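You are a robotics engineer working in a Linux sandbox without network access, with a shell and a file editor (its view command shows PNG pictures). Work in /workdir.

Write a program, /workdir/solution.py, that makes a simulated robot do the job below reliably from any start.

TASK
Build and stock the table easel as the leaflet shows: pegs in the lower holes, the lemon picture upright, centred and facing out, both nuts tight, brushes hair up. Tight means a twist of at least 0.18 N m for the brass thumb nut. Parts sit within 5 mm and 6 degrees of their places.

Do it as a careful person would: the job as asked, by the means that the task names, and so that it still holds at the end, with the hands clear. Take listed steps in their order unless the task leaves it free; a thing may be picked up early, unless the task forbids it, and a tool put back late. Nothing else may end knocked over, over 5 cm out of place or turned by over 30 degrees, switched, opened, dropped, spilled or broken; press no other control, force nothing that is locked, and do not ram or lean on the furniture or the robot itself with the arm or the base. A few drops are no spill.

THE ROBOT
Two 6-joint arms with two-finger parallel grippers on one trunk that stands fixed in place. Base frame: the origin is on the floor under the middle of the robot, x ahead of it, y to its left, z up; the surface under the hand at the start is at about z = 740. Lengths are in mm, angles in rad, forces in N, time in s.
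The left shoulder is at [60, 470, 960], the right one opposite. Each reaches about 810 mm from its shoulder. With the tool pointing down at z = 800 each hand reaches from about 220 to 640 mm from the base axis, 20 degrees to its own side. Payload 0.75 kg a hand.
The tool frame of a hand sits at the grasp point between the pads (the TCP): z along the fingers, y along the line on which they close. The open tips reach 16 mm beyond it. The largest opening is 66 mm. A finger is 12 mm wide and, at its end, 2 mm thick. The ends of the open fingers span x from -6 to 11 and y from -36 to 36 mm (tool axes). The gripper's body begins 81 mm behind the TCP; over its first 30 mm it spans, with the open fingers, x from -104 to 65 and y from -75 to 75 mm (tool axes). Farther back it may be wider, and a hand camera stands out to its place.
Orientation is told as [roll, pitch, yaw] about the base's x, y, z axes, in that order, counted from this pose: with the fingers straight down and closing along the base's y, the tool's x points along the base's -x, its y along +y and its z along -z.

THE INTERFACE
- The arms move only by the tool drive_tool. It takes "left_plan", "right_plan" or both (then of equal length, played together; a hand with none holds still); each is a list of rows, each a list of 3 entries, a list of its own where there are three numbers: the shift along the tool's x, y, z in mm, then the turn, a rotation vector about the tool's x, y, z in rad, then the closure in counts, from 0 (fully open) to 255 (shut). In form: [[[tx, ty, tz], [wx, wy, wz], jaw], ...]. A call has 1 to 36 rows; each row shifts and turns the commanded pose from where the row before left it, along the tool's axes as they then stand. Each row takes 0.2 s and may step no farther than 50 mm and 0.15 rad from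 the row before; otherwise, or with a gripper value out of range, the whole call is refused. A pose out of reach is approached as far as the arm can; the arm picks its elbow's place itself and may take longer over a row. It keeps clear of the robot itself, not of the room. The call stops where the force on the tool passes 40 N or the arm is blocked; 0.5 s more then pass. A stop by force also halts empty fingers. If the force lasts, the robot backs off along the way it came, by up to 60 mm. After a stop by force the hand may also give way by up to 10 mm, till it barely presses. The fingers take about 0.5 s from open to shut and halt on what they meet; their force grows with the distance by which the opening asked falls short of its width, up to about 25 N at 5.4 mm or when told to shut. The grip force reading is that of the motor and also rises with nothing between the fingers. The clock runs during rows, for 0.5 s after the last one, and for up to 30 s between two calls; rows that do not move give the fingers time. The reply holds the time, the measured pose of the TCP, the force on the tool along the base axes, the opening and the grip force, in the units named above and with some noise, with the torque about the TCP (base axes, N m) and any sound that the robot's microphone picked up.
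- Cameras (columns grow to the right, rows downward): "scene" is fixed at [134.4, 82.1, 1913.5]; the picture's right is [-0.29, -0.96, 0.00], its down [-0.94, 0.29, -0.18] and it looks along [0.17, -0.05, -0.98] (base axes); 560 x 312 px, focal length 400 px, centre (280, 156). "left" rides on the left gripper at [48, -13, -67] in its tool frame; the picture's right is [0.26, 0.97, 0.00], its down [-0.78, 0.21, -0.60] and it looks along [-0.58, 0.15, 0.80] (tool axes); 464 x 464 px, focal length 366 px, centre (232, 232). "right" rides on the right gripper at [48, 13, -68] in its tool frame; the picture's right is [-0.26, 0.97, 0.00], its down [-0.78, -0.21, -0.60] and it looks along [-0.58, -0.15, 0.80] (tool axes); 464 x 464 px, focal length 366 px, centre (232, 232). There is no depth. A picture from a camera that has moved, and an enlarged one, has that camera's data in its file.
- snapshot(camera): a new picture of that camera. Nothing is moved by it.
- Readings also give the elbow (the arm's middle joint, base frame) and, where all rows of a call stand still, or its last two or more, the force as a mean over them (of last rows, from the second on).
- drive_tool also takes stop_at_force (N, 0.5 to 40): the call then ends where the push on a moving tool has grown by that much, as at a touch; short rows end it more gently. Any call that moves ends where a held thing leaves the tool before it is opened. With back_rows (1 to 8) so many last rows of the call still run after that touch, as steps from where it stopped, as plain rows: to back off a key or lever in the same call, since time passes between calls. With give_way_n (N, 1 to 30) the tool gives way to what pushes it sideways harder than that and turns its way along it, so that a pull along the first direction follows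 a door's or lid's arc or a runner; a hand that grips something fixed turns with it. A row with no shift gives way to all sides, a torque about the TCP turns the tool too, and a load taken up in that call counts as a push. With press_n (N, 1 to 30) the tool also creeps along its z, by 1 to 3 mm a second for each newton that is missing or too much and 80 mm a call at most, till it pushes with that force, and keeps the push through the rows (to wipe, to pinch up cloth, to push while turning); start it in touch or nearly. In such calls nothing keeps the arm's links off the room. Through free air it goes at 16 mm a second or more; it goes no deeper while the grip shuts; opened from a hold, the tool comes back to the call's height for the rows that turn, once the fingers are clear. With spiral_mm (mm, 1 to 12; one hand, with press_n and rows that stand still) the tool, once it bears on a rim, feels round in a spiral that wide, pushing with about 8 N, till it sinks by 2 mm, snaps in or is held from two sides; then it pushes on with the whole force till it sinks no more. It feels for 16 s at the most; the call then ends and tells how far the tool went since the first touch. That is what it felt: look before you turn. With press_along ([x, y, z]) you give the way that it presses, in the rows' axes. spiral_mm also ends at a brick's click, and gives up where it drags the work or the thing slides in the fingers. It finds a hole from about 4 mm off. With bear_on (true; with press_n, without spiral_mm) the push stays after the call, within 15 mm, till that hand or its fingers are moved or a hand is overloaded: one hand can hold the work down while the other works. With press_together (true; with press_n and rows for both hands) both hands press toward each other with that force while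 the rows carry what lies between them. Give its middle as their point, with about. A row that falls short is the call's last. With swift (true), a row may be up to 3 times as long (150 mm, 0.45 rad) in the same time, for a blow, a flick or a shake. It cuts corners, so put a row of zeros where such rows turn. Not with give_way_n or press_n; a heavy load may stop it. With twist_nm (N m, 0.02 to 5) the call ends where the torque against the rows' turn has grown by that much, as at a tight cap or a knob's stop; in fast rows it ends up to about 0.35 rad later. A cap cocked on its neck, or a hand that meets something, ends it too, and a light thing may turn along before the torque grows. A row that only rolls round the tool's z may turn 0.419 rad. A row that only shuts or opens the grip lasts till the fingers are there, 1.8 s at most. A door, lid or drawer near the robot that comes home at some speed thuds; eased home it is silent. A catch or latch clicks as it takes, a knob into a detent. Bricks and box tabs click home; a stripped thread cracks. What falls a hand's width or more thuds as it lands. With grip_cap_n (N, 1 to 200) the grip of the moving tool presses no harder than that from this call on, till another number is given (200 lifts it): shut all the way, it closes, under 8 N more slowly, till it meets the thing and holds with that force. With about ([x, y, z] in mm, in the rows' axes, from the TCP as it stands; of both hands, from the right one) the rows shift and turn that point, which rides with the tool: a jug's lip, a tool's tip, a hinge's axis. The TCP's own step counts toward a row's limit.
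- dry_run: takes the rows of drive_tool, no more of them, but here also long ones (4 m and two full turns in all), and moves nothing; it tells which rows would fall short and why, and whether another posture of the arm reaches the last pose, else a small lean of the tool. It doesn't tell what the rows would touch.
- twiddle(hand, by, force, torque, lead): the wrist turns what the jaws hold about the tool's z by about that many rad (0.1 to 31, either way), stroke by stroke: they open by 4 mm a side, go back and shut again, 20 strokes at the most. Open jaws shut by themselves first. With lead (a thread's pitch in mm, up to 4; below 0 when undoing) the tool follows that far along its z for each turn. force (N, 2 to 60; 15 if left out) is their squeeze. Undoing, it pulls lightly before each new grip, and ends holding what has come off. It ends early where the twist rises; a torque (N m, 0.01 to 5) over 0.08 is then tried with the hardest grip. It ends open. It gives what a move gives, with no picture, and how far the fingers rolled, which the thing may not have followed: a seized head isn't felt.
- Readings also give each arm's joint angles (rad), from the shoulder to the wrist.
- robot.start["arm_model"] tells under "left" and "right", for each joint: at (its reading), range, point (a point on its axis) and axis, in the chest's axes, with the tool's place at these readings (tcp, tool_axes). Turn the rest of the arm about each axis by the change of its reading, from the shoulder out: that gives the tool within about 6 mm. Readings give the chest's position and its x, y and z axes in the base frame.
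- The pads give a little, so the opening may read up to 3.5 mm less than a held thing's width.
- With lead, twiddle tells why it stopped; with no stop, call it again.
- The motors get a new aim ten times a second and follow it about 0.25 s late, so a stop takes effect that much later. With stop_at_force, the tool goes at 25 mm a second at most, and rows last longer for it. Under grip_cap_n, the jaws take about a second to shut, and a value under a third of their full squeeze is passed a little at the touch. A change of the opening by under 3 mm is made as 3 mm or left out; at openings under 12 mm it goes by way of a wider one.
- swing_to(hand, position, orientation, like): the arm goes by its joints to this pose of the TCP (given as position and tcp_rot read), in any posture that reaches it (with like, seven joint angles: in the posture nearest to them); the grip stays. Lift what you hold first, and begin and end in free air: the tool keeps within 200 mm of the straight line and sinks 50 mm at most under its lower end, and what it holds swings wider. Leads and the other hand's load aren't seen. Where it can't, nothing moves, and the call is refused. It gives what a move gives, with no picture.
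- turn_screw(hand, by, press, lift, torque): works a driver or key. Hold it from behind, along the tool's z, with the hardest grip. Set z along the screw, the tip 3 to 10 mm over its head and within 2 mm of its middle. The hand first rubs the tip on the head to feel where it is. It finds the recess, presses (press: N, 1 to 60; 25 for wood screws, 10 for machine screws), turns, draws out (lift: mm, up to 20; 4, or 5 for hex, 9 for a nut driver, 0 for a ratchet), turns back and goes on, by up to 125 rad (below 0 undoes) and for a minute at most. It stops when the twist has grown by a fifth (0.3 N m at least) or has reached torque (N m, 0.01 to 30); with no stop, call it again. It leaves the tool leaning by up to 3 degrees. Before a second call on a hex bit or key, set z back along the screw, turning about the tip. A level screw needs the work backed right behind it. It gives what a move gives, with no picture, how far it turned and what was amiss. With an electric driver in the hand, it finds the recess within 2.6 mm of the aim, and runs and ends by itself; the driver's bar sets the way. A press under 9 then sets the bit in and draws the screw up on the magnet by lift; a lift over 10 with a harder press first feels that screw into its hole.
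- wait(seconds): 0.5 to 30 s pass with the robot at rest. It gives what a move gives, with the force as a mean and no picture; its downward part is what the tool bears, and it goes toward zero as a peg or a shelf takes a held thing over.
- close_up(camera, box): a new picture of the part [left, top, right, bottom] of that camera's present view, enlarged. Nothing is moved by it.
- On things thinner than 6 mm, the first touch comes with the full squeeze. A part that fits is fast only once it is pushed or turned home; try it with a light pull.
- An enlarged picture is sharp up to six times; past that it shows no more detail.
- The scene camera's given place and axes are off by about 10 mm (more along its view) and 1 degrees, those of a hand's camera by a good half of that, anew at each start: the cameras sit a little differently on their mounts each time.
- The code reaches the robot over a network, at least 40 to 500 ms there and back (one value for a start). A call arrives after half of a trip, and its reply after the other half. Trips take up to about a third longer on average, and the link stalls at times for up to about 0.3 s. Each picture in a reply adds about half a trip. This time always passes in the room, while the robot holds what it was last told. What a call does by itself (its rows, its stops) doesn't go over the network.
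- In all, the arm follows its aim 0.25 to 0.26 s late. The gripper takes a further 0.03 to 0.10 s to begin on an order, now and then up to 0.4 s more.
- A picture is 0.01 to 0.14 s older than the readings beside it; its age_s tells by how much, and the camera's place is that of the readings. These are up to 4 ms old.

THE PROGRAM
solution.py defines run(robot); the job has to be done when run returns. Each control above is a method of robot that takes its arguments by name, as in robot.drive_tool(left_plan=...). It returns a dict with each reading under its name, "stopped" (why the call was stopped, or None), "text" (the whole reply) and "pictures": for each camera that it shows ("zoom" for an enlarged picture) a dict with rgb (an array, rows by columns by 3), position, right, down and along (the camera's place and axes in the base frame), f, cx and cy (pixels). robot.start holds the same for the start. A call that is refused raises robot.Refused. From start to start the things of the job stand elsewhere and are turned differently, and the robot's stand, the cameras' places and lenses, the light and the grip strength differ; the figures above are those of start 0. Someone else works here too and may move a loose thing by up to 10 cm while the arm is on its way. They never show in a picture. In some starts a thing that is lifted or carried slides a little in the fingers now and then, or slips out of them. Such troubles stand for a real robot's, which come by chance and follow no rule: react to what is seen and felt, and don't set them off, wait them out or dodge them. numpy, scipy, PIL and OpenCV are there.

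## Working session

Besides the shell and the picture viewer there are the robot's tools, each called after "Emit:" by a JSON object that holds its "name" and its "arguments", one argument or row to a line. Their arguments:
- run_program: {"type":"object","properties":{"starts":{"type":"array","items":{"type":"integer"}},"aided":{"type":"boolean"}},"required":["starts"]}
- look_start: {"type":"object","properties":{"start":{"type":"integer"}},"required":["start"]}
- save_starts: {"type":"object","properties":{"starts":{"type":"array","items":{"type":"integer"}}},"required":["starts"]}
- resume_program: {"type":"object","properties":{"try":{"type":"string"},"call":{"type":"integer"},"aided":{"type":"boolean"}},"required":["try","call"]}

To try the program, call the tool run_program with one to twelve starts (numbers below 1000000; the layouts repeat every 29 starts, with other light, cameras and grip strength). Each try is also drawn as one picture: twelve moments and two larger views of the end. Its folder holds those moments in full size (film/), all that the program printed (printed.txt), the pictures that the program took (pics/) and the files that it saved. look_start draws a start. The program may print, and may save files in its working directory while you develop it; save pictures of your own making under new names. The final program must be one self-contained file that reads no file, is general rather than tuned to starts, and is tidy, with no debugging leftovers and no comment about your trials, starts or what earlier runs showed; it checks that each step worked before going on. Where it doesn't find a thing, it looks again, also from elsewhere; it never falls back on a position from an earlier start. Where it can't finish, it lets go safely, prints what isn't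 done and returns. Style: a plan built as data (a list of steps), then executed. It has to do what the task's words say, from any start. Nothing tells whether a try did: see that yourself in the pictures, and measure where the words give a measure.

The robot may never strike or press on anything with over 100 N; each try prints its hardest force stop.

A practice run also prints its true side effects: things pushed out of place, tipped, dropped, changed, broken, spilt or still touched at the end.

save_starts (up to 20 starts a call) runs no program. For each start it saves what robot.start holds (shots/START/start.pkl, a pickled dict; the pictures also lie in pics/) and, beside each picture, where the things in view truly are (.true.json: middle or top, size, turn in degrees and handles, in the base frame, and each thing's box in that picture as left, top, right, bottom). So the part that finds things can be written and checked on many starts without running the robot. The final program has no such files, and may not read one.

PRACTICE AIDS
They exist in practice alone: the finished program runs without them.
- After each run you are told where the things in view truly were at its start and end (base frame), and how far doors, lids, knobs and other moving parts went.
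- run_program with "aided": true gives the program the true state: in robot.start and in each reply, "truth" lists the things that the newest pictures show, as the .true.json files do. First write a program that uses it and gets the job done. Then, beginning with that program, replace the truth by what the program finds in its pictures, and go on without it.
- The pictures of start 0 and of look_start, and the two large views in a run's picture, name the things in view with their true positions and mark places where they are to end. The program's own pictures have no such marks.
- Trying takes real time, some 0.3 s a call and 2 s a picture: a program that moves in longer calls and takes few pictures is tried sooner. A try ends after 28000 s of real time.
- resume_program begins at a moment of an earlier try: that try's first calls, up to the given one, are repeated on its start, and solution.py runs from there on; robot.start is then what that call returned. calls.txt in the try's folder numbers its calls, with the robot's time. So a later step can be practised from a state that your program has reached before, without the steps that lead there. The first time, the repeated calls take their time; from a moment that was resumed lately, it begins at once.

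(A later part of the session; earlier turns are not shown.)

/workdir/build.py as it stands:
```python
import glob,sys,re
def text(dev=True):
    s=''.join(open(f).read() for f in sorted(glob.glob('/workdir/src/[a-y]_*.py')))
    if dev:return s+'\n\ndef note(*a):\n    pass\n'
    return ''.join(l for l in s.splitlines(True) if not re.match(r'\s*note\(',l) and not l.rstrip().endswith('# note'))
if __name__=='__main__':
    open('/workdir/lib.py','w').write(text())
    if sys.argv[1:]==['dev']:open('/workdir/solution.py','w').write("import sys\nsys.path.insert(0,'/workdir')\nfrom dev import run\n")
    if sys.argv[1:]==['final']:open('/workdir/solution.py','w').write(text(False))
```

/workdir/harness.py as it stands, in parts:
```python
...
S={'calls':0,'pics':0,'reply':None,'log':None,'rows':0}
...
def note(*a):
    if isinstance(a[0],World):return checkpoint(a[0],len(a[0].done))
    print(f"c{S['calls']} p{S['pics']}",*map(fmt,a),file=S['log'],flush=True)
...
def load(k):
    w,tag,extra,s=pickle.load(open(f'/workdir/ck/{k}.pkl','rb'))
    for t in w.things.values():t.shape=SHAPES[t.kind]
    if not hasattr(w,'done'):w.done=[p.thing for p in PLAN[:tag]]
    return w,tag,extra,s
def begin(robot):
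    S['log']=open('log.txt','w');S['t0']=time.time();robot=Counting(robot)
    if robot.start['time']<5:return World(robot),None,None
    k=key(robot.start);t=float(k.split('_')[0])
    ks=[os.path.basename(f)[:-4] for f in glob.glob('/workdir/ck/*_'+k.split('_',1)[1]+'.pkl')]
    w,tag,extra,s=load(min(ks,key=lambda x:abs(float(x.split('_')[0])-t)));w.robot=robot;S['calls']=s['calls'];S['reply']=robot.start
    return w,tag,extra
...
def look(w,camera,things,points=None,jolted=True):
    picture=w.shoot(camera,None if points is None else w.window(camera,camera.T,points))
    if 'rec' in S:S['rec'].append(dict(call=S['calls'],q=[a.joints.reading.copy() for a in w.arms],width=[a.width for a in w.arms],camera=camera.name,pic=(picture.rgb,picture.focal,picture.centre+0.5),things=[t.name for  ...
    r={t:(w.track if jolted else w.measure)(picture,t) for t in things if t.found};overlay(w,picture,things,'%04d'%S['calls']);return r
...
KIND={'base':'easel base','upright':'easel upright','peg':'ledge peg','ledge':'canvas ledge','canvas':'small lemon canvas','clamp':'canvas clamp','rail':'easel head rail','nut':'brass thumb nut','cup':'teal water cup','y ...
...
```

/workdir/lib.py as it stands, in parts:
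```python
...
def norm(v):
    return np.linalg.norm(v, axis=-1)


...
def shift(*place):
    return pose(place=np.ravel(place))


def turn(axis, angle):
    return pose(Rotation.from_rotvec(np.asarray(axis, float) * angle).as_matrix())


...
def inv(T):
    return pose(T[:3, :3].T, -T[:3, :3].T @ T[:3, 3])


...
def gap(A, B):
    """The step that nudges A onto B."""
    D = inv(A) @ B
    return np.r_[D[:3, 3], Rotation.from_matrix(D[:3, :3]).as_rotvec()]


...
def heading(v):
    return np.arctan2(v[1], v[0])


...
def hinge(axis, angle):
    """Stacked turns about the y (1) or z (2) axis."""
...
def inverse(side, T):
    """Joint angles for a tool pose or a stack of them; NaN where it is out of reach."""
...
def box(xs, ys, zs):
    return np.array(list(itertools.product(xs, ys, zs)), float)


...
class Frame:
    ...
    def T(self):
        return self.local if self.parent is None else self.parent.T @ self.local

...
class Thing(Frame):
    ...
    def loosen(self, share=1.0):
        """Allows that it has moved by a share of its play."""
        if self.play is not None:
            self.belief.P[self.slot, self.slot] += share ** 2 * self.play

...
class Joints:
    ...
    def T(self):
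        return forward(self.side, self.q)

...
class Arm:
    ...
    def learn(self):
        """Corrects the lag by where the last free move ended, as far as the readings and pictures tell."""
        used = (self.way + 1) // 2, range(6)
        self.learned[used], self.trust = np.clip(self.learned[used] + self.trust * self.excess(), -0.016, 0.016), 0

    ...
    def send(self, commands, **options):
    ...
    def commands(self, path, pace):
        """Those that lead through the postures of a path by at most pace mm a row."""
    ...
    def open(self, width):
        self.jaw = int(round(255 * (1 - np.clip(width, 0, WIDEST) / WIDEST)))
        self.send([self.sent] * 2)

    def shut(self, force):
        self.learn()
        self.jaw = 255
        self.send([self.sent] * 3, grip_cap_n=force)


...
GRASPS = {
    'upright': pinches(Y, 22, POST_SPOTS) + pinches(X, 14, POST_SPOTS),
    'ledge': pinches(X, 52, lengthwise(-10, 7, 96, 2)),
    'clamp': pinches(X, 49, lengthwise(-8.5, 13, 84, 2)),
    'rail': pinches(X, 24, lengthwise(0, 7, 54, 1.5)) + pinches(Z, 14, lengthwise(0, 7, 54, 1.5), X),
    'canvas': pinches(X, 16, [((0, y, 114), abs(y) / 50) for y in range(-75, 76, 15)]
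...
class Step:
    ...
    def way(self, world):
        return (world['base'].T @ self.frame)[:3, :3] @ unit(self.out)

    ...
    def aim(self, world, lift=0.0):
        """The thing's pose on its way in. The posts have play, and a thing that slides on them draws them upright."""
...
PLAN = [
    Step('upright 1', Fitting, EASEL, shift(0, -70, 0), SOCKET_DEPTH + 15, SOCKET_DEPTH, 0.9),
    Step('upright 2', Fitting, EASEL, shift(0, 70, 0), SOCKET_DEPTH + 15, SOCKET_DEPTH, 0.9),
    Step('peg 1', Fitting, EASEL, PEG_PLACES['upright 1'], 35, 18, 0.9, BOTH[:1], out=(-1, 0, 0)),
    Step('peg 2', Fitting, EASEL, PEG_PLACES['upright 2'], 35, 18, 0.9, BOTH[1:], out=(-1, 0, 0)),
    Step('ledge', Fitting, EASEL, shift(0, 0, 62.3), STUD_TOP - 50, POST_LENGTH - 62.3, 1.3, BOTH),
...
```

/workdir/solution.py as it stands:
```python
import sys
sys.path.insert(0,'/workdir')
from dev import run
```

```bash
cd /workdir; cat src/g_find.py
```

```text
# ---------------------------------------------------------------- finding things

TABLE_HUES = np.array([-0.1, 0.21])
COMPASS = np.array([np.cos(np.arange(16) * np.pi / 8), np.sin(np.arange(16) * np.pi / 8)])
LEAST_IN_SIGHT = {'base': 0.5, 'leaflet': 0.3, 'canvas': 0.6, 'rack': 0.6}
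CONVINCING = {'ledge': 0.72, 'upright': 0.77, 'rail': 0.72, 'clamp': 0.72, 'canvas': 0.62}
STANDS = {'canvas': 'holder', 'red brush': 'rack', 'blue brush': 'rack'}


def likeness(picture):
    """How much each pixel looks like each colour, taking the table's green as the measure."""
    rgb = cv2.GaussianBlur(picture.rgb, (0, 0), 0.7)
    tones, glare = tone(rgb), np.clip((rgb.max(-1) - np.float32(215)) / 30, 0, 1)[..., None]
    few, table = tones[::4, ::4].reshape(-1, 3), np.r_[2.8, TABLE_HUES]
    for width in (0.12, 0.08, 0.05):
        green = few[(norm(few[:, 1:] - table[1:]) < width) & (few[:, 0] > 2.3)]
        table = np.median(green, 0) if len(green) > 60 else table
    apart = []
    for mean, spread in zip(TONES, TONE_SPREADS):
        off = (tones - np.float32(table) - mean) / spread
        paled = np.where(off * np.sign(mean) * (-1, 1, 1) < 0, 1 - 0.6 * glare, 1) if mean[0] >= 0 else 1
        apart.append(np.square(off * paled).sum(-1))
    like = 1 / (1 + np.square(np.stack(apart, -1) / 7))
    like[..., :1] *= 1 - glare
    like[..., 1:] *= 1 - like[..., :1]
    return like


class Sight:
    """A picture sorted into colours, with the depth and paint of the known things that it shows."""

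    def __init__(self, world, picture):
        self.world, self.picture, self.like = world, picture, likeness(picture)

    def widen_table(self):
        """Takes the green that shows into the table's known extent."""
        v, u = np.nonzero(cv2.erode(self.like[..., 0], np.ones((9, 9)))[::4, ::4] > 0.5)
        C = self.picture.camera.T
        rays = self.picture.rays(4.0 * np.c_[u, v]) @ C[:3, :3].T
        rays = rays[rays[:, 2] < -0.45]
        if len(rays) > 300:
            low, high = np.percentile(C[:2, 3] + rays[:, :2] * (TABLE_Z - C[2, 3]) / rays[:, 2:], (0.5, 99.5), axis=0)
            self.world.table = np.array([np.minimum(low, self.world.table[0]), np.maximum(high, self.world.table[1])])

    def leave_out(self, thing):
        with_it = [other for other in self.world.things.values() if other is thing or other.parent is thing]
        self.C, self.others = self.picture.camera.T, self.world.backdrop(with_it)
        grid = np.moveaxis(np.mgrid[:self.picture.size[1] + 1:3, :self.picture.size[0] + 1:3][::-1], 0, -1)
        self.rays = self.picture.rays(grid.reshape(-1, 2)) @ self.C[:3, :3].T
        depth, self.paint = (a.reshape(grid.shape[:2]) for a in cast(self.C[:3, 3], self.rays, self.others)[:2])
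        self.depth = np.where(self.paint > 0, depth, 1e6)
        return self

    def colours(self, pixels, distance, paints):
        """At some pixels: the likeness to some paints, to what is known to be there, and whether that hides them."""
        u, v = np.moveaxis(np.clip(np.rint(pixels), 0, self.picture.size - 1).astype(int), -1, 0)
        known, depth = self.paint[(v + 1) // 3, (u + 1) // 3], self.depth[(v + 1) // 3, (u + 1) // 3]
        hidden = ~self.picture.holds(pixels) | (depth < distance - 3) | (known == paints)
        return self.like[v, u, paints], np.maximum(self.like[v, u, 0], self.like[v, u, known]), hidden

    def shows(self, shape, T):
        """The shares of a placed shape that are in sight, and that are in sight and look like the bare table."""
        seen = move(inv(self.C) @ T, shape.middle + 0.9 * (shape.skin(shape.radius / 5) - shape.middle))
        pixels = self.picture.pixels(seen)
        hidden = self.colours(pixels, norm(seen), -1)[2]
        return (~hidden).mean(), (~hidden * self.colours(pixels, norm(seen), 0)[0]).mean()

    def seeds(self, colour, height):
        """Where things of a colour, with their middles at that height, may be."""
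        like = np.zeros(self.paint.shape)
        some = cv2.dilate(self.like[..., PAINTS[colour]], np.ones((5, 5)))[::3, ::3]
        like[:some.shape[0], :some.shape[1]] = some
        rays = self.rays[((like > 0.3) & (self.paint != PAINTS[colour])).ravel() & (self.rays[:, 2] < -0.15)]
        return (self.C[:3, 3] + rays * (height - self.C[2, 3]) / rays[:, 2:])[:, :2]


class Template:
    """A shape that rests on the table. A place of it is an x, a y and a heading."""

    def __init__(self, shape, up, lift=0.0):
        T = swing(up, Z) @ shift(-shape.middle)
        self.shape, self.rest = shape, shift(0, 0, TABLE_Z + lift - move(T, shape.points)[:, 2].min()) @ T
        self.middle, self.round = move(self.rest, shape.middle), not shape.symmetry and up[2] != 0
        solids = [solid for solid in shape.solids if solid.colour != 'table']
        skins = [solid.middle + 0.85 * (solid.skin(shape.radius / 12) - solid.middle) for solid in solids]
        paints = np.repeat([PAINTS[solid.colour] for solid in solids], [len(skin) for skin in skins])
        paints[::2][paints[::2] == PAINTS['white']] = PAINTS['print']
        some = np.random.default_rng(0).permutation(len(paints))[:60]
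        self.inside, self.paints = move(self.rest, np.vstack(skins)[some]), paints[some]
        directions = np.vstack([DRAWS[:40, :3], box(*[(-1, 1)] * 3)])
        self.corners = move(self.rest, shape.points[np.unique((shape.points @ directions.T).argmax(0))])

    def pose(self, place):
        return shift(place[0], place[1], 0) @ turn(Z, place[2]) @ self.rest

    def scores(self, sight, places):
        """How well, from 0 to 1, its colours show within its silhouette at each place and not around it."""
        views = hinge(2, places[:, 2])
        views[:, :2, 3] = places[:, :2]
        views = inv(sight.C) @ views
        inside, corners = (points @ views[:, :3, :3].transpose(0, 2, 1) + views[:, None, :3, 3]
                           for points in (self.inside, self.corners))
        like, _, hidden = sight.colours(sight.picture.pixels(inside), norm(inside), self.paints)
        filled = np.where(hidden, 0.3, like).mean(1) * np.clip(3 * (~hidden).mean(1), 0, 1)
        distance, corners = norm(corners).min(1)[:, None], sight.picture.pixels(corners)
        margin = 1.5 + (2.5 + self.shape.radius / 60) * sight.picture.focal / distance[..., None]
        rim = np.take_along_axis(corners, (corners @ COMPASS).argmax(1)[..., None], 1) + margin * COMPASS.T
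        sides = np.roll(rim, -1, 1) - rim
        rim = np.concatenate([rim + share * sides for share in (0.15, 0.5, 0.85)], 1)
        like, usual, hidden = sight.colours(rim, distance, PAINTS[self.shape.colour])
        clear = np.where(hidden, 0.6, np.maximum(usual, 0.6 * (1 - like)))
        worst = clear.reshape(len(places), 3, -1).mean(1).min(1)
        return filled * np.average(clear, 1, np.tile(np.sqrt(norm(sides)), 3)) * (0.4 + 0.6 * np.minimum(worst / 0.6, 1))

    def refine(self, sight, places):
        """The best place near each of some places, and its score."""
        length = np.ptp(self.corners[:, :2], axis=0).max()
        for width in (1, 0.7, 0.5, 0.3, 0.2, 0.1):
            jitter = sight.world.random.normal(0, width, (len(places), 70, 3)) * (3 + length / 16, 3 + length / 16, 0.12)
            jitter[:, 0] = 0
            tried = places[:, None] + jitter * (1, 1, not self.round)
            scores = self.scores(sight, tried.reshape(-1, 3)).reshape(len(places), -1)
            places = tried[range(len(places)), scores.argmax(1)]
        return places, scores.max(1)

    def guesses(self, sight, seeds):
        """The best few places, well apart, near some seeds; with their scores."""
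        if not len(seeds):
            return []
        random, draws = sight.world.random, min(len(seeds) * (6 if self.round else 120), 9000)
        places = np.c_[random.choice(seeds, draws) + random.normal(0, 2, (draws, 2)), random.uniform(-np.pi, np.pi, draws)]
        places, scores = self.refine(sight, places[self.apart(places, self.scores(sight, places), 14)])
        return [(scores[k], self, places[k]) for k in self.apart(places, scores, 4)]

    def apart(self, places, scores, count):
        kept, left = [], scores.copy()
        while len(kept) < count and left.max() >= 0:
            kept.append(left.argmax())
            left[norm(places[:, :2] - places[kept[-1], :2]) < min(np.ptp(self.corners, axis=0).min() + 8, 40)] = -1
        return kept


def templates(thing):
    """The ways that a thing may rest: as it was laid out or, once it has been handled, on any side."""
    if not thing.handled:
        shape = CANVAS_IN_HOLDER if thing.kind == 'canvas' else thing.shape
        return [Template(shape, X if thing.kind == 'upright' else Z, 4 * thing.kind.endswith('brush'))]
    ups = [Z, X, -Z, Y, -X, -Y][:2 if thing.kind == 'rail' else {0: 3, 2: 4, 1: 6}[thing.shape.symmetry]]
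    return [Template(thing.shape, up) for up in ups if np.ptp(thing.shape.points @ up) < 60 or up is Z and thing.kind == 'canvas']


def vacant(world, thing, places):
    """Whether a thing may stand at each of some places: on the table and not within another thing."""
    points = np.c_[places[:, :2], np.full(len(places), TABLE_Z + 5)]
    free = ((places[:, :2] > world.table[0] - 15) & (places[:, :2] < world.table[1] + 15)).all(1)
    for shape, T in world.placed([thing]):
        if shape is not SHAPES.get(STANDS.get(thing.kind)):
            free &= np.min([solid.distance(move(inv(T), points)) for solid in shape.solids], 0) > 3
    return free


def narrow_doubt(shape, T):
    """How far off a pose may be that was found by colours alone."""
    A, size = adjoint(shift(shape.middle)), shape.high - shape.low
    up, loose = np.abs(T[2, :3]), 2.5 if shape.colour == 'white' else 1
    return A @ np.diag(np.square(np.r_[3 + (1 - up) * (size / 22 + loose), 0.02 + 0.02 * loose * up])) @ A.T


def examine(sight, thing, template, place):
    """The way round, if there is a clear one, in which a guess fits the picture's edges."""
    ways, places = [], np.array([place, place + (0, 0, np.pi)][:1 if template.round else 2])
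    if thing.kind in ('canvas', 'leaflet') and not thing.handled:
        places = places[np.cos(places[:, 2]) > 0]
    for place, score in zip(*template.refine(sight, places)):
        T = template.pose(place)
        if score < 0.2 or sight.shows(thing.shape, T)[0] < LEAST_IN_SIGHT.get(thing.kind, 0.8):
            continue
        found = fit(sight.picture, sight.C, template.shape, T, sight.others, narrow_doubt(thing.shape, T))
        if found and found.count >= 30 and found.quality * score ** 0.5 > 0.38:
            turned_by = Rotation.from_matrix((found.T @ inv(template.rest))[:3, :3]).as_euler('xyz')[2]
            ways.append((found.quality, score, template, [*move(found.T, template.shape.middle)[:2], turned_by]))
    ways.sort(key=lambda way: -way[0])
    undecided = len(ways) > 1 and thing.kind not in ('rail', 'rack') and ways[0][0] < ways[1][0] + 0.08
    return [way for way in ways[:1] if way[0] > CONVINCING.get(thing.kind, 0.55) and not undecided]


def find(sight, thing):
    """Looks in a picture for a thing on the table, by its colours and then by its edges."""
    world, guesses = sight.world, []
    sight.leave_out(thing)
    for template in templates(thing):
        seeds = sight.seeds(thing.shape.colour, template.middle[2])
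        guesses += template.guesses(sight, seeds[vacant(world, thing, seeds)])
    verdicts = [verdict for score, template, place in sorted(guesses, key=lambda guess: -guess[0])[:4]
                if score > 0.2 and vacant(world, thing, place[None])[0]
                for verdict in examine(sight, thing, template, place)]
    if not verdicts:
        return False
    *_, template, place = max(verdicts, key=lambda verdict: verdict[0] * verdict[1] ** 0.5)
    T, tilt = template.pose(place), 0.03 if thing.handled or thing.kind in STANDS else 0.003
    if thing.found and template.shape is thing.shape:
        T = min(T @ symmetries(thing.shape, 72), key=lambda alike: norm(gap(alike, thing.T)[3:]))
    thing.put(T, [40, 40, 2 if thing.handled else 0.2, tilt, tilt, 0.003 if template.round else 0.1],
              pivot=shift(*place[:2], TABLE_Z))
    thing.play = None
    if template.shape is CANVAS_IN_HOLDER:
        world['holder'].put(T @ shift(0, 0, -HOLDER_FLOOR), flat_doubt(1.5, 0.01), thing)
    if not world.measure(sight.picture, thing, narrow_doubt(thing.shape, T) / 9):
        thing.lose()
    return thing.found


def scan(arm):
    """Takes a picture, measures what is known, and looks for what has been moved or not yet been found."""
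    world, picture = arm.world, arm.world.shoot(arm.camera)
    sight = Sight(world, picture)
    sight.widen_table()
    seen = {thing: world.track(picture, thing) for thing in world.things.values() if thing.found}
    arm.views += bool(seen.get(world['base']))
    for thing in world.things.values() if arm.views >= 3 else [world['base']]:
        if thing.kind == 'holder' or thing.found and (thing.parent or seen.get(thing, None) is None):
            continue
        if thing.found:
            if seen[thing] and thing.quality > CONVINCING.get(thing.kind, 0):
                continue
            in_sight, bare = sight.leave_out(thing).shows(thing.shape, thing.T)
            note('  missed', thing.name, thing.quality, in_sight, bare) if in_sight > .5 else 0  # note
            if in_sight < 0.5 or bare < 0.12 and (in_sight < 0.8 or not thing.shape.symmetry):
                continue
        if find(sight, thing):
            seen[thing] = True
            note('  found', thing.name, thing.middle)
        elif thing.found and bare > 0.5 * in_sight:
            thing.lose()
    return seen


def viewpoints(arm, point, distances, slants, count=1500):
    """Random postures from which an arm's camera looks at a point, so far off and so far from the vertical."""
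    random = arm.world.random
    slant, bearing = random.uniform(*slants, count), random.uniform(-np.pi, np.pi, count)
    C = hinge(2, bearing) @ hinge(1, np.pi - slant) @ hinge(2, random.uniform(-np.pi, np.pi, count))
    C[:, :3, 3] = point - (C[:, :3, 2] - 0.1 * C[:, :3, 1]) * random.uniform(*distances, (count, 1))
    postures = inverse(arm.side, C @ inv(arm.camera.local))
    return postures[slack(postures) > 0.12]


def reach_any(arm, postures, margin=25.0):
    """Takes an arm to the first of some postures that is clear and can be got to."""
    obstacles, tries = arm.world.obstacles(arm), 0
    for q in postures[:60]:
        if tries < 3 and arm_clearance(arm, q[None], obstacles, laden=True)[0] >= margin:
            try:
                legs = route(arm, q)
            except Trouble:
                tries += 1
                continue
            drive(arm, legs)
            return True
    return False


def scan_from(arm, point, distances=(380, 520), slants=(0, 0.8)):
    postures = viewpoints(arm, np.r_[point[:2], TABLE_Z + 20], distances, slants)
    postures[:4] = postures[np.argsort(np.abs(postures[:4] - arm.q).max(1))]
    return scan(arm) if reach_any(arm, postures) else {}


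def nearer_arm(world, point):
    arm = world.arms[int(point[1] < 0)]
    park(world.other(arm))
    return arm


def sweep(world, wanted, around):
    """Looks at the table from many places, outward from a point, until the wanted things are found."""
    for spacing in (190, 150, 120):
        spots = np.array([(x, y) for x in np.arange(330, 780, spacing) for y in np.arange(-700, 800, spacing)], float)
        spots = np.vstack([around[:2], spots + world.random.uniform(-25, 25, spots.shape)])
        for spot in spots[np.argsort(norm(spots - around[:2]))]:
            if all(thing.found for thing in wanted):
                return
            if not world['base'].found or ((spot > world.table[0] + 30) & (spot < world.table[1] - 30)).all():
                scan_from(nearer_arm(world, spot), spot)
    missing = [thing.name for thing in wanted if not thing.found]
    if missing:
        raise Trouble('not found: ' + ', '.join(missing))


def survey(world):
    """Finds the base, learns each arm's errors from views of it, and finds everything else."""
    base = world['base']
    for arm in world.arms:
        arm.anchor()
    sweep(world, [base], np.array([500.0, 60.0]))
    for arm in world.arms:
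        park(world.other(arm))
        for _ in range(14):
            if arm.views < 6:
                scan_from(arm, base.middle + (0, 20 * arm.side * arm.views, 0), (330, 480), (0, 1))
        if arm.views < 4:
            raise Trouble(f'the {arm.name} camera does not see the base')
    for arm in world.arms[::-1]:
        for spot in ((-80, 380), (120, 380), (-120, 150)):
            if not all(thing.found for thing in world.things.values()):
                park(world.other(arm))
                scan_from(arm, base.T[:2, 3] + np.multiply(spot, (1, arm.side)))
    sweep(world, list(world.things.values()), base.middle)
    world.surveyed, base.play = True, base.covariance(flat_doubt(6, 0.03), base.T)
```

```bash
cd /workdir; ls runs/031_start4 | grep -v '^ov_' | head -30; tail -5 runs/031_start4/calls.txt | cut -c1-300; tail -30 runs/031_start4/log.txt | cut -c1-260; cat runs/031_start4/printed.txt | tail
```

```text
calls.txt
film
film.png
log.txt
ov
pics
printed.txt
rec576.pkl
rec592.pkl
rec647.pkl
rec660.pkl
rec668.pkl
rec682.pkl
rec686.pkl
solution.py
725 1433.8 s drive_tool
726 1441.2 s drive_tool
727 1442.9 s drive_tool
728 1443.3 s close_up
729 1444.8 s wait
left joints allow a turn about the tool's z of: [1.92, -4.014]
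chest position: [-0.1, -0.1, 960.1]
chest axes: [[1.0, 0.0, 0.0], [0.0, 1.0, 0.0], [0.0, 0.0, 1.0]]
c686 p58 CHECKPOINT 8 t=1292.8 1292.8_0.44_0.47 rows 532 wall 235 cpu 13
c688 p59 open 6.21 [[[562.00 81.00 1019.00] -160.00]]
c689 p59 back (-0.65 0.06 1.02 -0.00 -0.00 -0.00)
c691 p59 turned 24.50 (0.10 0.88 1.49 0.00 -0.00 -0.00) [-0.04 -0.23 0.06]
c693 p60 open True 0.56 5.59 [[[562.00 81.00 1019.00] 119.00]]
c694 p60 back (-0.64 -2.50 0.96 0.01 -0.01 0.00)
c696 p60 turned 24.80 (-0.13 1.16 2.85 -0.00 -0.00 -0.01) [-0.13 -0.18 0.04]
c698 p61 open True 0.85 5.94 [[[563.00 81.00 1019.00] 41.00]]
c699 p61 back (-0.59 -1.96 0.29 0.00 -0.01 -0.00)
c701 p61 turned 24.50 (-1.12 0.45 2.49 0.00 -0.00 -0.01) [-0.10 -0.25 0.04]
c703 p62 open True 0.79 5.70 [[[563.00 82.00 1019.00] -38.00]]
c704 p62 back (0.33 -1.95 -0.66 0.00 -0.00 -0.00)
c706 p62 turned 24.80 (-0.90 1.20 1.47 0.00 -0.00 -0.00) [0.02 -0.28 0.11]
c708 p63 open True 0.81 5.57 [[[563.00 82.00 1018.00] -117.00]]
c709 p63 back (-0.04 -1.45 0.35 0.00 -0.00 -0.00)
c711 p63 turned 24.80 (0.39 1.45 1.36 0.00 -0.00 -0.01) [-0.11 -0.23 0.06]
c713 p64 open True 0.84 5.21 [[[563.00 81.00 1018.00] 164.00]]
c714 p64 back (2.71 -1.95 2.36 0.00 -0.00 0.00)
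c716 p64 turned 24.50 (2.69 0.78 2.78 -0.00 0.00 -0.01) [-0.13 -0.18 0.08]
c718 p65 open True 0.81 4.93 [[[563.00 81.00 1018.00] 85.00]]
c719 p65 back (-1.57 -1.31 0.04 0.00 -0.00 -0.00)
c721 p65 turned 24.80 (-1.47 -0.24 0.78 0.00 -0.00 -0.00) [-0.13 -0.28 0.00]
c723 p66 open True 0.83 4.68 [[[563.00 81.00 1018.00] 5.00]]
c724 p66 back (-0.55 -2.61 1.62 0.01 -0.00 -0.00)
c726 p66 turned 24.80 (1.17 1.06 2.49 0.00 0.00 -0.00) [-0.08 -0.20 0.01]
c728 p67 open True 0.80 4.38 [[[563.00 80.00 1017.00] -74.00]]
c729 p67 CHECKPOINT 8 t=1444.8 1444.8_0.44_0.47 rows 1102 wall 459 cpu 15
```

```bash
cd /workdir; grep -n "" runs/031_start4/log.txt | sed -n '/c647/,/c686/p' | cut -c1-250 | grep -v "^[0-9]*:\(left\|right\|chest\)" | head -50; cat lg.sh
```

```text
35:c647 p43 CHECKPOINT 8 t=1212.3 1212.3_0.23_0.66 rows 268 wall 133 cpu 11
36:c647 p43 take nut 1 left 1.94 lean 0 open 53.50 pad (0.00 -0.00 13.00) along (0.78 -0.21 -0.59) fitted
37:c652 p44 hover True 0.49 (0.06 0.02 0.03 -0.00 -0.00 -0.00)
38:c654 p45 near True 0.77 (0.07 0.03 0.02 -0.00 -0.00 0.00)
39:c656 p45 at (0.62 -0.46 0.57 0.00 0.01 0.00)
40:c657 p45 shut 24.50 25.50 (-0.19 -1.19 0.60 0.01 0.00 -0.00)
41:c659 p46 held True 0.94 24.50 (-0.57 0.14 1.41 -0.39 -1.44 0.44)
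42:c660 p46 CHECKPOINT 8 t=1238.4 1238.4_0.75_-0.91 rows 349 wall 155 cpu 11
43:c663 p47 views 30 (0.39 0.41 0.48 0.51)
44:c667 p50 watch lift 31.2 miss 4.12 (-4.08 -0.42 -0.05 -0.87 -0.06 0.67) [[0.82 0.65 -] [0.74 0.75 -] [0.60 0.56 -]]
45:c668 p50 CHECKPOINT 8 t=1255.6 1255.6_0.84_0.47 rows 406 wall 177 cpu 12
46:c672 p50   align 4 16.15 0.91
47:c674 p52 watch lift 16.2 miss 0.78 (-0.02 -0.75 -0.00 -0.18 1.52 -0.18) [[0.95 0.79 -] [0.70 0.50 -]]
48:c676 p52   align 2 11.26 0.37
49:c678 p54 watch lift 12.2 miss 0.28 (-0.23 0.15 -0.00 0.01 0.27 0.06) [[0.93 0.84 -] [0.67 0.53 -]]
50:c678 p54 truth [[[562.00 81.00 1024.00] -82.00]] [[[540.00 80.00 889.00] -90.00]]
51:c679 p54 push 8.90 11.04 (1.54 4.40 -0.27 -4.43 0.89 4.32)
52:c681 p56 watch lift 11.4 miss 0.43 (-0.43 0.04 -0.00 -0.07 0.09 0.06) [[0.96 0.88 -] [0.70 0.53 -]]
53:c681 p56 truth [[[562.00 82.00 1023.00] -82.00]]
54:c682 p56 CHECKPOINT 8 t=1283.3 1283.3_0.84_0.47 rows 499 wall 215 cpu 13
55:c685 p58 watch lift 6.6 miss 2.91 (-1.04 2.72 0.01 0.65 -0.09 0.25) [[0.40 0.89 -] [0.89 0.76 -]]
56:c685 p58 truth [[[560.00 82.00 1020.00] -161.00]] grip_width: 24.5
71:c686 p58 CHECKPOINT 8 t=1292.8 1292.8_0.44_0.47 rows 532 wall 235 cpu 13
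#!/bin/bash
# lg.sh RUN [from] [count]: log without survey chatter
grep -v '^c[0-9]* p[0-9]*   \(found\|missed\)' runs/$1*/log.txt | tail -n +${2:-1} | head -${3:-60} | cut -c1-${4:-190}
```

```bash
cd /workdir; cat > dev.py <<'E'
from harness import *
def tr(t):
    c=[x for x in S.get('truth') or [] if x['name']==KIND[t.kind] and norm(np.array(x['centre'])-t.middle)<40]
    return [(x['centre'],x['yaw']) for x in c]
def tq(w,arm,step):
    r=S['reply'];a=step.way(w);F=np.array(r[arm.name+'_force']);M=np.array(r[arm.name+'_wrist_torque'])
    return (M+np.cross((arm.T[:3,3]-w[step.thing].middle)/1000,F))@a,M@a,F
def run(robot):
    w,tag,f=begin(robot)
    try:
        step=PLAN[8];th=w[step.thing];arm=w.arms[0];obs=w.arms[1]
        lift=lambda:(th.T[:3,3]-step.aim(w)[:3,3])@step.way(w)
        here=inv(step.aim(w,lift()))@arm.T
        G=GRASPS['nut'].T;cands=(hinge(2,np.linspace(-np.pi,np.pi,721))[:,None]@G[None]).reshape(-1,4,4)
        k=np.abs(cands[:,:3,:3]-here[:3,:3]).sum((1,2)).argmin();grip=turn(Z,1.4)@cands[k]
        note('grip',gap(here,cands[k]))
        things=[th,w[step.posts[0]],w['base'],w['rail']]
        def swing(a,b,h,pace,**o):
            path=inverse(arm.side,step.aim(w,h)@hinge(2,-np.linspace(a,b,25))@grip)
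            arm.learn();arm.turned_at=arm.q;cs=arm.commands(np.vstack([arm.q,path[1:]]),pace)
            try:arm.send(cs+[cs[-1]]*2,swift=pace>40,**o);return False
            except Trouble as e:note('   ',e,S['reply']['text'][:300]);return True
        def see():
            th.loosen();r=w.look(obs.camera,things,th.middle+box(*[(-28,28)]*3));note('  see',r[th],th.quality,'lift',lift(),'gap',(inv(w['rail'].T)@th.T)[2,3]-13.8,tr(th),tr(w['base']))
        last=None;twists=[.12]*40;seated=0
        for k in range(34):
            h=lift();t0=S['reply']['time'];w0=time.time()
            swing(1.4,0,h+1,50);g=gap(arm.T,step.aim(w,h+1)@grip);arm.shut(200);wd=arm.width;t1=tq(w,arm,step)
            o={} if seated>=4 else dict(twist_nm=[.12,.2,.3,.45][seated])
            st=swing(0,1.4,h,40 if h>1.8 else 25,**o)
            note('stroke',k,o,st,wd,g[:3],gap(arm.T,step.aim(w,h)@turn(Z,-1.4)@grip)*(1,1,1,57,57,57),'tq0',t1[0],'tq',tq(w,arm,step),'t',S['reply']['time']-t0,time.time()-w0)
            ang=np.radians(0)
            if st:
                D=inv(step.aim(w,h))@arm.T@inv(grip);ang=-heading(D[:3,0]);note('   stopped at',ang)
            arm.open(44)
            if k%3==0 or h<2.2 or st:see()
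            else:th.local=th.local@shift(0,0,-.22)
            if st:
                swing(ang,1.4,h+1,40)
            if h<1.6:
                y=tr(th)[0][1]
                if last is not None and (last-y)%360<60 or seated:seated+=1
                last=y
                if seated==2:note(w)
                if seated>=6:break
        note(w)
    except Exception as e:
        note(traceback.format_exc());print('FAILED',repr(e))
E
python3 build.py dev; python3 -c "import dev"
```

```text
(no output)
```

Emit:
{"name": "resume_program", "arguments": {
  "try": "031_start4",
  "call": 729,
  "aided": true
}}

```text
start 4: the program ran to its end; ended at 1889 s after 137 calls; force stops 0; side effects: none; picture: runs/032_start4/film.png
truly, at the start (base frame, mm): easel upright middle [433.0, 320.0, 747.0], turned -92.0 degrees; easel upright middle [436.0, 370.0, 747.0], turned -91.0 degrees; canvas ledge middle [417.0, 532.0, 750.0], turned 167.0 degrees; small lemon canvas middle [578.0, -238.0, 811.0], turned -85.0 degrees; canvas clamp middle [364.0, -142.0, 750.0], turned 73.0 degrees; easel head rail middle [514.0, 421.0, 747.0], turned -6.0 degrees; teal water cup middle [364.0, -309.0, 768.0], turned 74.0 degrees; little yellow pot middle [387.0, 42.0, 760.0], turned 170.0 degrees; little green pot middle [268.0, -161.0, 760.0], turned -36.0 degrees; short red brush middle [488.0, -291.0, 819.0], turned -86.0 degrees; short blue brush middle [485.0, -251.0, 819.0], turned -86.0 degrees; brass thumb nut middle [291.0, 61.0, 748.0], turned 170.0 degrees; brass thumb nut middle [469.0, -400.0, 748.0], turned 95.0 degrees; peg holder middle [484.0, -231.0, 752.0], turned -86.0 degrees; canvas holder middle [578.0, -238.0, 752.0], turned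 -85.0 degrees; easel base middle [514.0, 100.0, 767.0], turned -90.0 degrees
truly, at the end (base frame, mm): easel upright middle [540.0, 80.0, 889.0], turned -91.0 degrees; easel upright middle [542.0, 220.0, 889.0], turned -90.0 degrees; canvas ledge middle [522.0, 150.0, 832.0], turned -90.0 degrees; small lemon canvas middle [527.0, 144.0, 901.0], turned -91.0 degrees; canvas clamp middle [546.0, 150.0, 965.0], turned -91.0 degrees; easel head rail middle [561.0, 149.0, 998.0], turned -91.0 degrees; teal water cup middle [364.0, -309.0, 768.0], turned 74.0 degrees; little yellow pot middle [387.0, 42.0, 760.0], turned 170.0 degrees; little green pot middle [268.0, -161.0, 760.0], turned -36.0 degrees; short red brush middle [488.0, -291.0, 819.0], turned -86.0 degrees; short blue brush middle [485.0, -251.0, 819.0], turned -86.0 degrees; brass thumb nut middle [560.0, 80.0, 1014.0], turned -144.0 degrees; easel base middle [514.0, 100.0, 767.0], turned -90.0 degrees; canvas holder middle [577.0, -238.0, 752.0], turned -85.0 degrees; peg holder middle [484.0, -231.0, 752.0], turned -86.0 degrees; leaflet middle [760.0, 410.0, 873.0], turned -79.0 degrees
```

```bash
cd /workdir; cut -c1-250 runs/032_start4/log.txt | tail -75
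```

```text
left_tcp_rot: [-0.038, -0.814, -0.007]
left_force: [0.5, 0.8, -1.0]
left_wrist_torque: [-0.22, -0.12, -0.02]
left_grip_width: 24.5
left_grip_force: 32.6
left_joint angles: [0.834, 0.599, 0.0, 0.986, -0.642, 1.014, 1.004]
left_elbow: [205.9, 308.0, 11
c769 p4 stroke 8 {'twist_nm': 0.12} True 24.50 (-1.47 -1.82 -0.44) (-2.95 1.72 3.14 63.59 -0.47 46.08) tq0 0.05 tq [-0.06 -0.05 (0.50 0.80 -1.00)] t 10.20 7.71
c769 p4    stopped at 0.02
c771 p5   see True 0.71 lift 1.80 gap 0.96 [[[564.00 84.00 1016.00] 13.00]] [[[514.00 100.00 767.00] -90.00]]
c775 p5 STOP stopped in row 12 (left hand): the torque grew by the amount asked; the commanded pose is now the measured one
c776 p5     the left arm was stopped: stopped in row 12 (left hand): the torque grew by the amount asked; the commanded pose is now the measured one time: 1609.2
left_position: [556.7, 79.8, 1030.9]
left_tcp_rot: [-0.133, -0.829, -0.438]
left_force: [-0.3, 0.3, -0.9]
left_wrist_torque: [0.05, 0.02, -0.01]
left_grip_width: 24.5
left_grip_force: 33.2
left_joint angles: [0.681, 0.457, 0.0, 1.239, -0.082, 0.611, 0.23]
left_elbow: [205.0, 353.0, 1203
c776 p5 stroke 9 {'twist_nm': 0.12} True 24.50 (-1.03 -1.34 0.26) (0.39 2.96 1.25 40.21 -0.03 28.70) tq0 -0.07 tq [-0.00 -0.00 (-0.30 0.30 -0.90)] t 12.30 11.74
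c776 p5    stopped at 0.53
c778 p6   see True 0.90 lift 1.66 gap 0.89 [[[564.00 83.00 1015.00] -17.00]] [[[514.00 100.00 767.00] -90.00]]
c782 p6 STOP stopped in row 7 (left hand): the torque grew by the amount asked; the commanded pose is now the measured one
c783 p6     the left arm was stopped: stopped in row 7 (left hand): the torque grew by the amount asked; the commanded pose is now the measured one time: 1626.8
left_position: [554.3, 78.9, 1032.8]
left_tcp_rot: [-0.077, -0.813, -0.133]
left_force: [0.8, -1.2, 1.0]
left_wrist_torque: [-0.15, -0.14, -0.03]
left_grip_width: 24.5
left_grip_force: 32.7
left_joint angles: [0.791, 0.529, 0.0, 1.108, -0.536, 0.846, 0.846]
left_elbow: [202.0, 326.0, 11
c783 p6 stroke 10 {'twist_nm': 0.12} True 24.50 (-0.68 -2.08 0.04) (-2.68 2.68 3.05 56.60 -0.18 40.79) tq0 -0.12 tq [-0.05 -0.05 (0.80 -1.20 1.00)] t 10.80 11.17
c783 p6    stopped at 0.18
c785 p7   see True 0.88 lift 1.80 gap 0.98 [[[564.00 84.00 1015.00] -28.00]] [[[514.00 100.00 767.00] -90.00]]
c789 p7 stroke 11 {'twist_nm': 0.12} False 24.80 (-2.00 -1.08 -0.74) (-1.01 -0.03 2.19 0.11 -0.05 -0.21) tq0 -0.13 tq [0.12 0.10 (-7.60 3.90 0.00)] t 13.20 18.69
c791 p8   see True 0.81 lift 1.36 gap 0.75 [[[564.00 83.00 1015.00] -106.00]] [[[514.00 100.00 767.00] -90.00]]
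c795 p8 stroke 12 {'twist_nm': 0.12} False 24.50 (-1.28 -1.23 -0.83) (-0.59 -0.36 1.72 0.06 -0.15 -0.28) tq0 -0.12 tq [0.12 0.10 (-7.40 2.80 -0.30)] t 17.40 25.64
c797 p9   see True 0.81 lift 1.22 gap 0.56 [[[564.00 84.00 1015.00] 174.00]] [[[514.00 100.00 767.00] -90.00]]
c801 p9 stroke 13 {'twist_nm': 0.12} False 24.80 (-1.58 -1.84 -0.02) (-0.65 0.48 1.61 0.34 -0.34 -0.19) tq0 -0.07 tq [0.10 0.09 (-7.30 3.20 -0.30)] t 20.10 29.23
c803 p10   see True 0.82 lift 0.92 gap 0.29 [[[564.00 83.00 1015.00] 92.00]] [[[514.00 100.00 767.00] -90.00]]
c807 p10 stroke 14 {'twist_nm': 0.12} False 24.80 (-1.58 -2.16 -0.34) (-0.22 0.65 2.54 0.19 0.03 -0.22) tq0 -0.05 tq [0.13 0.11 (-7.60 2.60 1.00)] t 18.50 22.03
c809 p11   see True 0.78 lift 0.78 gap 0.15 [[[564.00 84.00 1014.00] 14.00]] [[[514.00 100.00 767.00] -90.00]]
c813 p11 stroke 15 {'twist_nm': 0.12} False 24.50 (-1.80 -2.15 -0.22) (-0.91 -0.71 1.59 0.15 -0.11 -0.06) tq0 0.02 tq [0.09 0.08 (-4.50 2.10 1.20)] t 17.30 21.47
c815 p12   see True 0.81 lift 0.57 gap -0.07 [[[564.00 84.00 1014.00] -66.00]] [[[514.00 100.00 767.00] -90.00]]
c819 p12 stroke 16 {'twist_nm': 0.12} False 24.80 (-1.79 -2.04 -0.09) (-0.71 0.08 2.08 0.18 0.04 -0.50) tq0 -0.06 tq [0.03 0.01 (-8.80 3.20 1.10)] t 19.40 26.62
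c821 p13   see True 0.81 lift 0.32 gap -0.22 [[[563.00 83.00 1014.00] -147.00]] [[[514.00 100.00 767.00] -90.00]]
c825 p13 stroke 17 {'twist_nm': 0.12} False 24.80 (-1.68 -2.30 -1.03) (0.55 0.34 1.65 -0.07 -0.16 -0.33) tq0 0.07 tq [0.08 0.07 (-8.00 3.30 -0.40)] t 16.90 24.65
c827 p14   see True 0.80 lift 0.22 gap -0.31 [[[563.00 84.00 1014.00] 133.00]] [[[514.00 100.00 767.00] -90.00]]
c830 p14 STOP stopped in row 4 (left hand): the torque grew by the amount asked; the commanded pose is now the measured one
c831 p14     the left arm was stopped: stopped in row 4 (left hand): the torque grew by the amount asked; the commanded pose is now the measured one time: 1782.6
left_position: [553.8, 77.6, 1031.4]
left_tcp_rot: [-0.049, -0.806, -0.042]
left_force: [3.8, -4.7, 1.7]
left_wrist_torque: [0.15, 0.21, 0.06]
left_grip_width: 24.5
left_grip_force: 32.9
left_joint angles: [0.822, 0.581, 0.0, 1.018, -0.609, 0.969, 0.962]
left_elbow: [205.9, 313.0, 1177.
c831 p14 stroke 18 {'twist_nm': 0.12} True 24.50 (-2.19 -1.62 -0.81) (-2.98 3.33 4.05 61.76 -0.48 44.74) tq0 -0.10 tq [0.11 0.08 (3.80 -4.70 1.70)] t 10.40 12.06
c831 p14    stopped at 0.06
c833 p15   see True 0.79 lift 0.26 gap -0.44 [[[564.00 85.00 1014.00] 130.00]] [[[514.00 100.00 767.00] -90.00]]
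c838 p15 stroke 19 {'twist_nm': 0.2} False 24.50 (-0.88 -1.51 0.20) (-0.17 -0.39 1.73 0.12 -0.22 -0.24) tq0 -0.15 tq [0.14 0.13 (-7.20 2.40 1.00)] t 17.50 24.41
c840 p16   see True 0.86 lift -0.10 gap -0.54 [[[563.00 83.00 1014.00] 52.00]] [[[514.00 100.00 767.00] -90.00]]
c841 p16 CHECKPOINT 8 t=1812.1 1812.1_0.43_0.47 rows 1339 wall 435 cpu 6
c845 p16 stroke 20 {'twist_nm': 0.3} False 24.80 (-0.69 -2.44 -0.32) (0.30 0.95 0.91 0.01 -0.07 -0.36) tq0 -0.14 tq [0.05 0.05 (-2.80 0.30 -0.90)] t 16.50 18.68
c847 p17   see True 0.78 lift -0.38 gap -0.68 [[[562.00 83.00 1014.00] -30.00]] [[[514.00 100.00 767.00] -90.00]]
c851 p17 stroke 21 {'twist_nm': 0.45} False 24.80 (-1.34 -1.84 0.63) (-0.04 0.54 1.66 0.12 -0.26 -0.35) tq0 -0.13 tq [0.11 0.10 (-5.60 2.10 0.00)] t 17.00 18.36
c853 p18   see True 0.52 lift 0.49 gap 0.72 [[[563.00 80.00 1013.00] -107.00]] [[[514.00 100.00 767.00] -90.00]]
c857 p18 stroke 22 {} False 24.50 (-1.22 -2.33 -0.30) (-1.28 1.06 0.57 -0.15 -0.44 0.13) tq0 -0.10 tq [0.18 0.17 (-8.70 3.30 0.40)] t 16.80 18.29
c859 p19   see True 0.80 lift -0.85 gap -0.53 [[[560.00 80.00 1014.00] -142.00]] [[[514.00 100.00 767.00] -90.00]]
c863 p19 stroke 23 {} False 24.50 (-1.52 -2.65 -0.35) (-1.37 -0.56 2.14 0.14 0.14 0.07) tq0 -0.08 tq [0.33 0.30 (-8.40 2.50 0.30)] t 16.80 19.79
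c865 p20   see False 0.47 lift -0.83 gap -0.49 [[[560.00 80.00 1014.00] -144.00]] [[[514.00 100.00 767.00] -90.00]]
c866 p20 CHECKPOINT 8 t=1888.8 1888.8_0.44_0.47 rows 1610 wall 524 cpu 7
```

```bash
cd /workdir; cat > th.py <<'E'
import pickle,glob,sys,re
name=sys.argv[1];last=None
for run in sys.argv[2:]:
  for f in sorted(glob.glob(f'runs/{run}*/rec*.pkl'),key=lambda s:int(re.findall(r'rec(\d+)',s)[0])):
    k,recs=pickle.load(open(f,'rb'))
    for r in recs:
        v=[(x['centre'],x['yaw']) for x in r['truth'] or [] if name in x['name']]
        if v and v!=last:print(run,r['call'],v);last=v
E
python3 th.py 'lemon' 030 031; python3 - <<'E'
import pickle
k,recs=pickle.load(open('/workdir/runs/031_start4/rec686.pkl','rb'))
print([x for x in recs[-1]['truth'] if 'nut' in x['name'] or 'lemon' in x['name']])
E
grep -n "canvas" runs/030_start4/log.txt | cut -c1-200 | tail -12
```

```text
030 243 [([578.0, -238.0, 811.0], -85.0)]
030 248 [([577.0, -239.0, 842.0], -85.0)]
030 266 [([337.0, -391.0, 805.0], -65.0)]
030 430 [([336.0, -389.0, 839.0], -65.0)]
030 436 [([514.0, 150.0, 927.0], -89.0)]
030 439 [([515.0, 150.0, 928.0], -90.0)]
030 444 [([516.0, 151.0, 910.0], -90.0)]
030 449 [([518.0, 149.0, 911.0], -90.0)]
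030 451 [([518.0, 150.0, 911.0], -90.0)]
030 455 [([514.0, 151.0, 905.0], -90.0)]
030 459 [([512.0, 150.0, 902.0], -90.0)]
030 460 [([513.0, 150.0, 902.0], -90.0)]
030 465 [([525.0, 149.0, 901.0], -92.0)]
030 521 [([524.0, 149.0, 901.0], -92.0)]
030 530 [([523.0, 149.0, 901.0], -92.0)]
030 540 [([523.0, 150.0, 901.0], -92.0)]
030 546 [([525.0, 149.0, 901.0], -92.0)]
031 589 [([526.0, 149.0, 901.0], -92.0)]
031 609 [([525.0, 149.0, 901.0], -92.0)]
031 613 [([524.0, 149.0, 901.0], -92.0)]
031 632 [([525.0, 149.0, 901.0], -92.0)]
031 637 [([525.0, 149.0, 901.0], -91.0)]
031 673 [([526.0, 149.0, 901.0], -91.0)]
031 684 [([525.0, 150.0, 901.0], -92.0)]
031 688 [([526.0, 149.0, 901.0], -91.0)]
031 698 [([527.0, 149.0, 901.0], -91.0)]
031 713 [([527.0, 148.0, 901.0], -91.0)]
[{'name': 'small lemon canvas', 'centre': [527.0, 148.0, 901.0], 'size': [180.0, 16.0, 130.0], 'yaw': -91.0, 'tilt': 10, 'foot_top_z': [835.0, 966.0]}, {'name': 'brass thumb nut', 'centre': [563.0, 80.0, 1017.0], 'size': [26.0, 26.0, 16.0], 'yaw': -74.0, 'tilt': 10, 'foot_top_z': [1007.0, 1028.0]}, {'name': 'brass thumb nut', 'centre': [469.0, -400.0, 748.0], 'size': [26.0, 26.0, 16.0], 'yaw': 95.0, 'tilt': 0, 'foot_top_z': [740.0, 756.0]}]
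3:c236 p0 take canvas right 0.00 lean 0.00 open 44.00 pad (-0.00 0.00 114.00) along (-0.00 0.34 -0.94) table
11:c259 p5   missed canvas 0.31 0.68 0.10
90:c420 p78 STEP canvas
91:c420 p78 take canvas right 5.48 lean 0 open 44.00 pad (0.00 -78.00 100.00) along (-0.00 0.87 -0.50) fitted
111:c468 p103 astray canvas [1.71 1.84]
```

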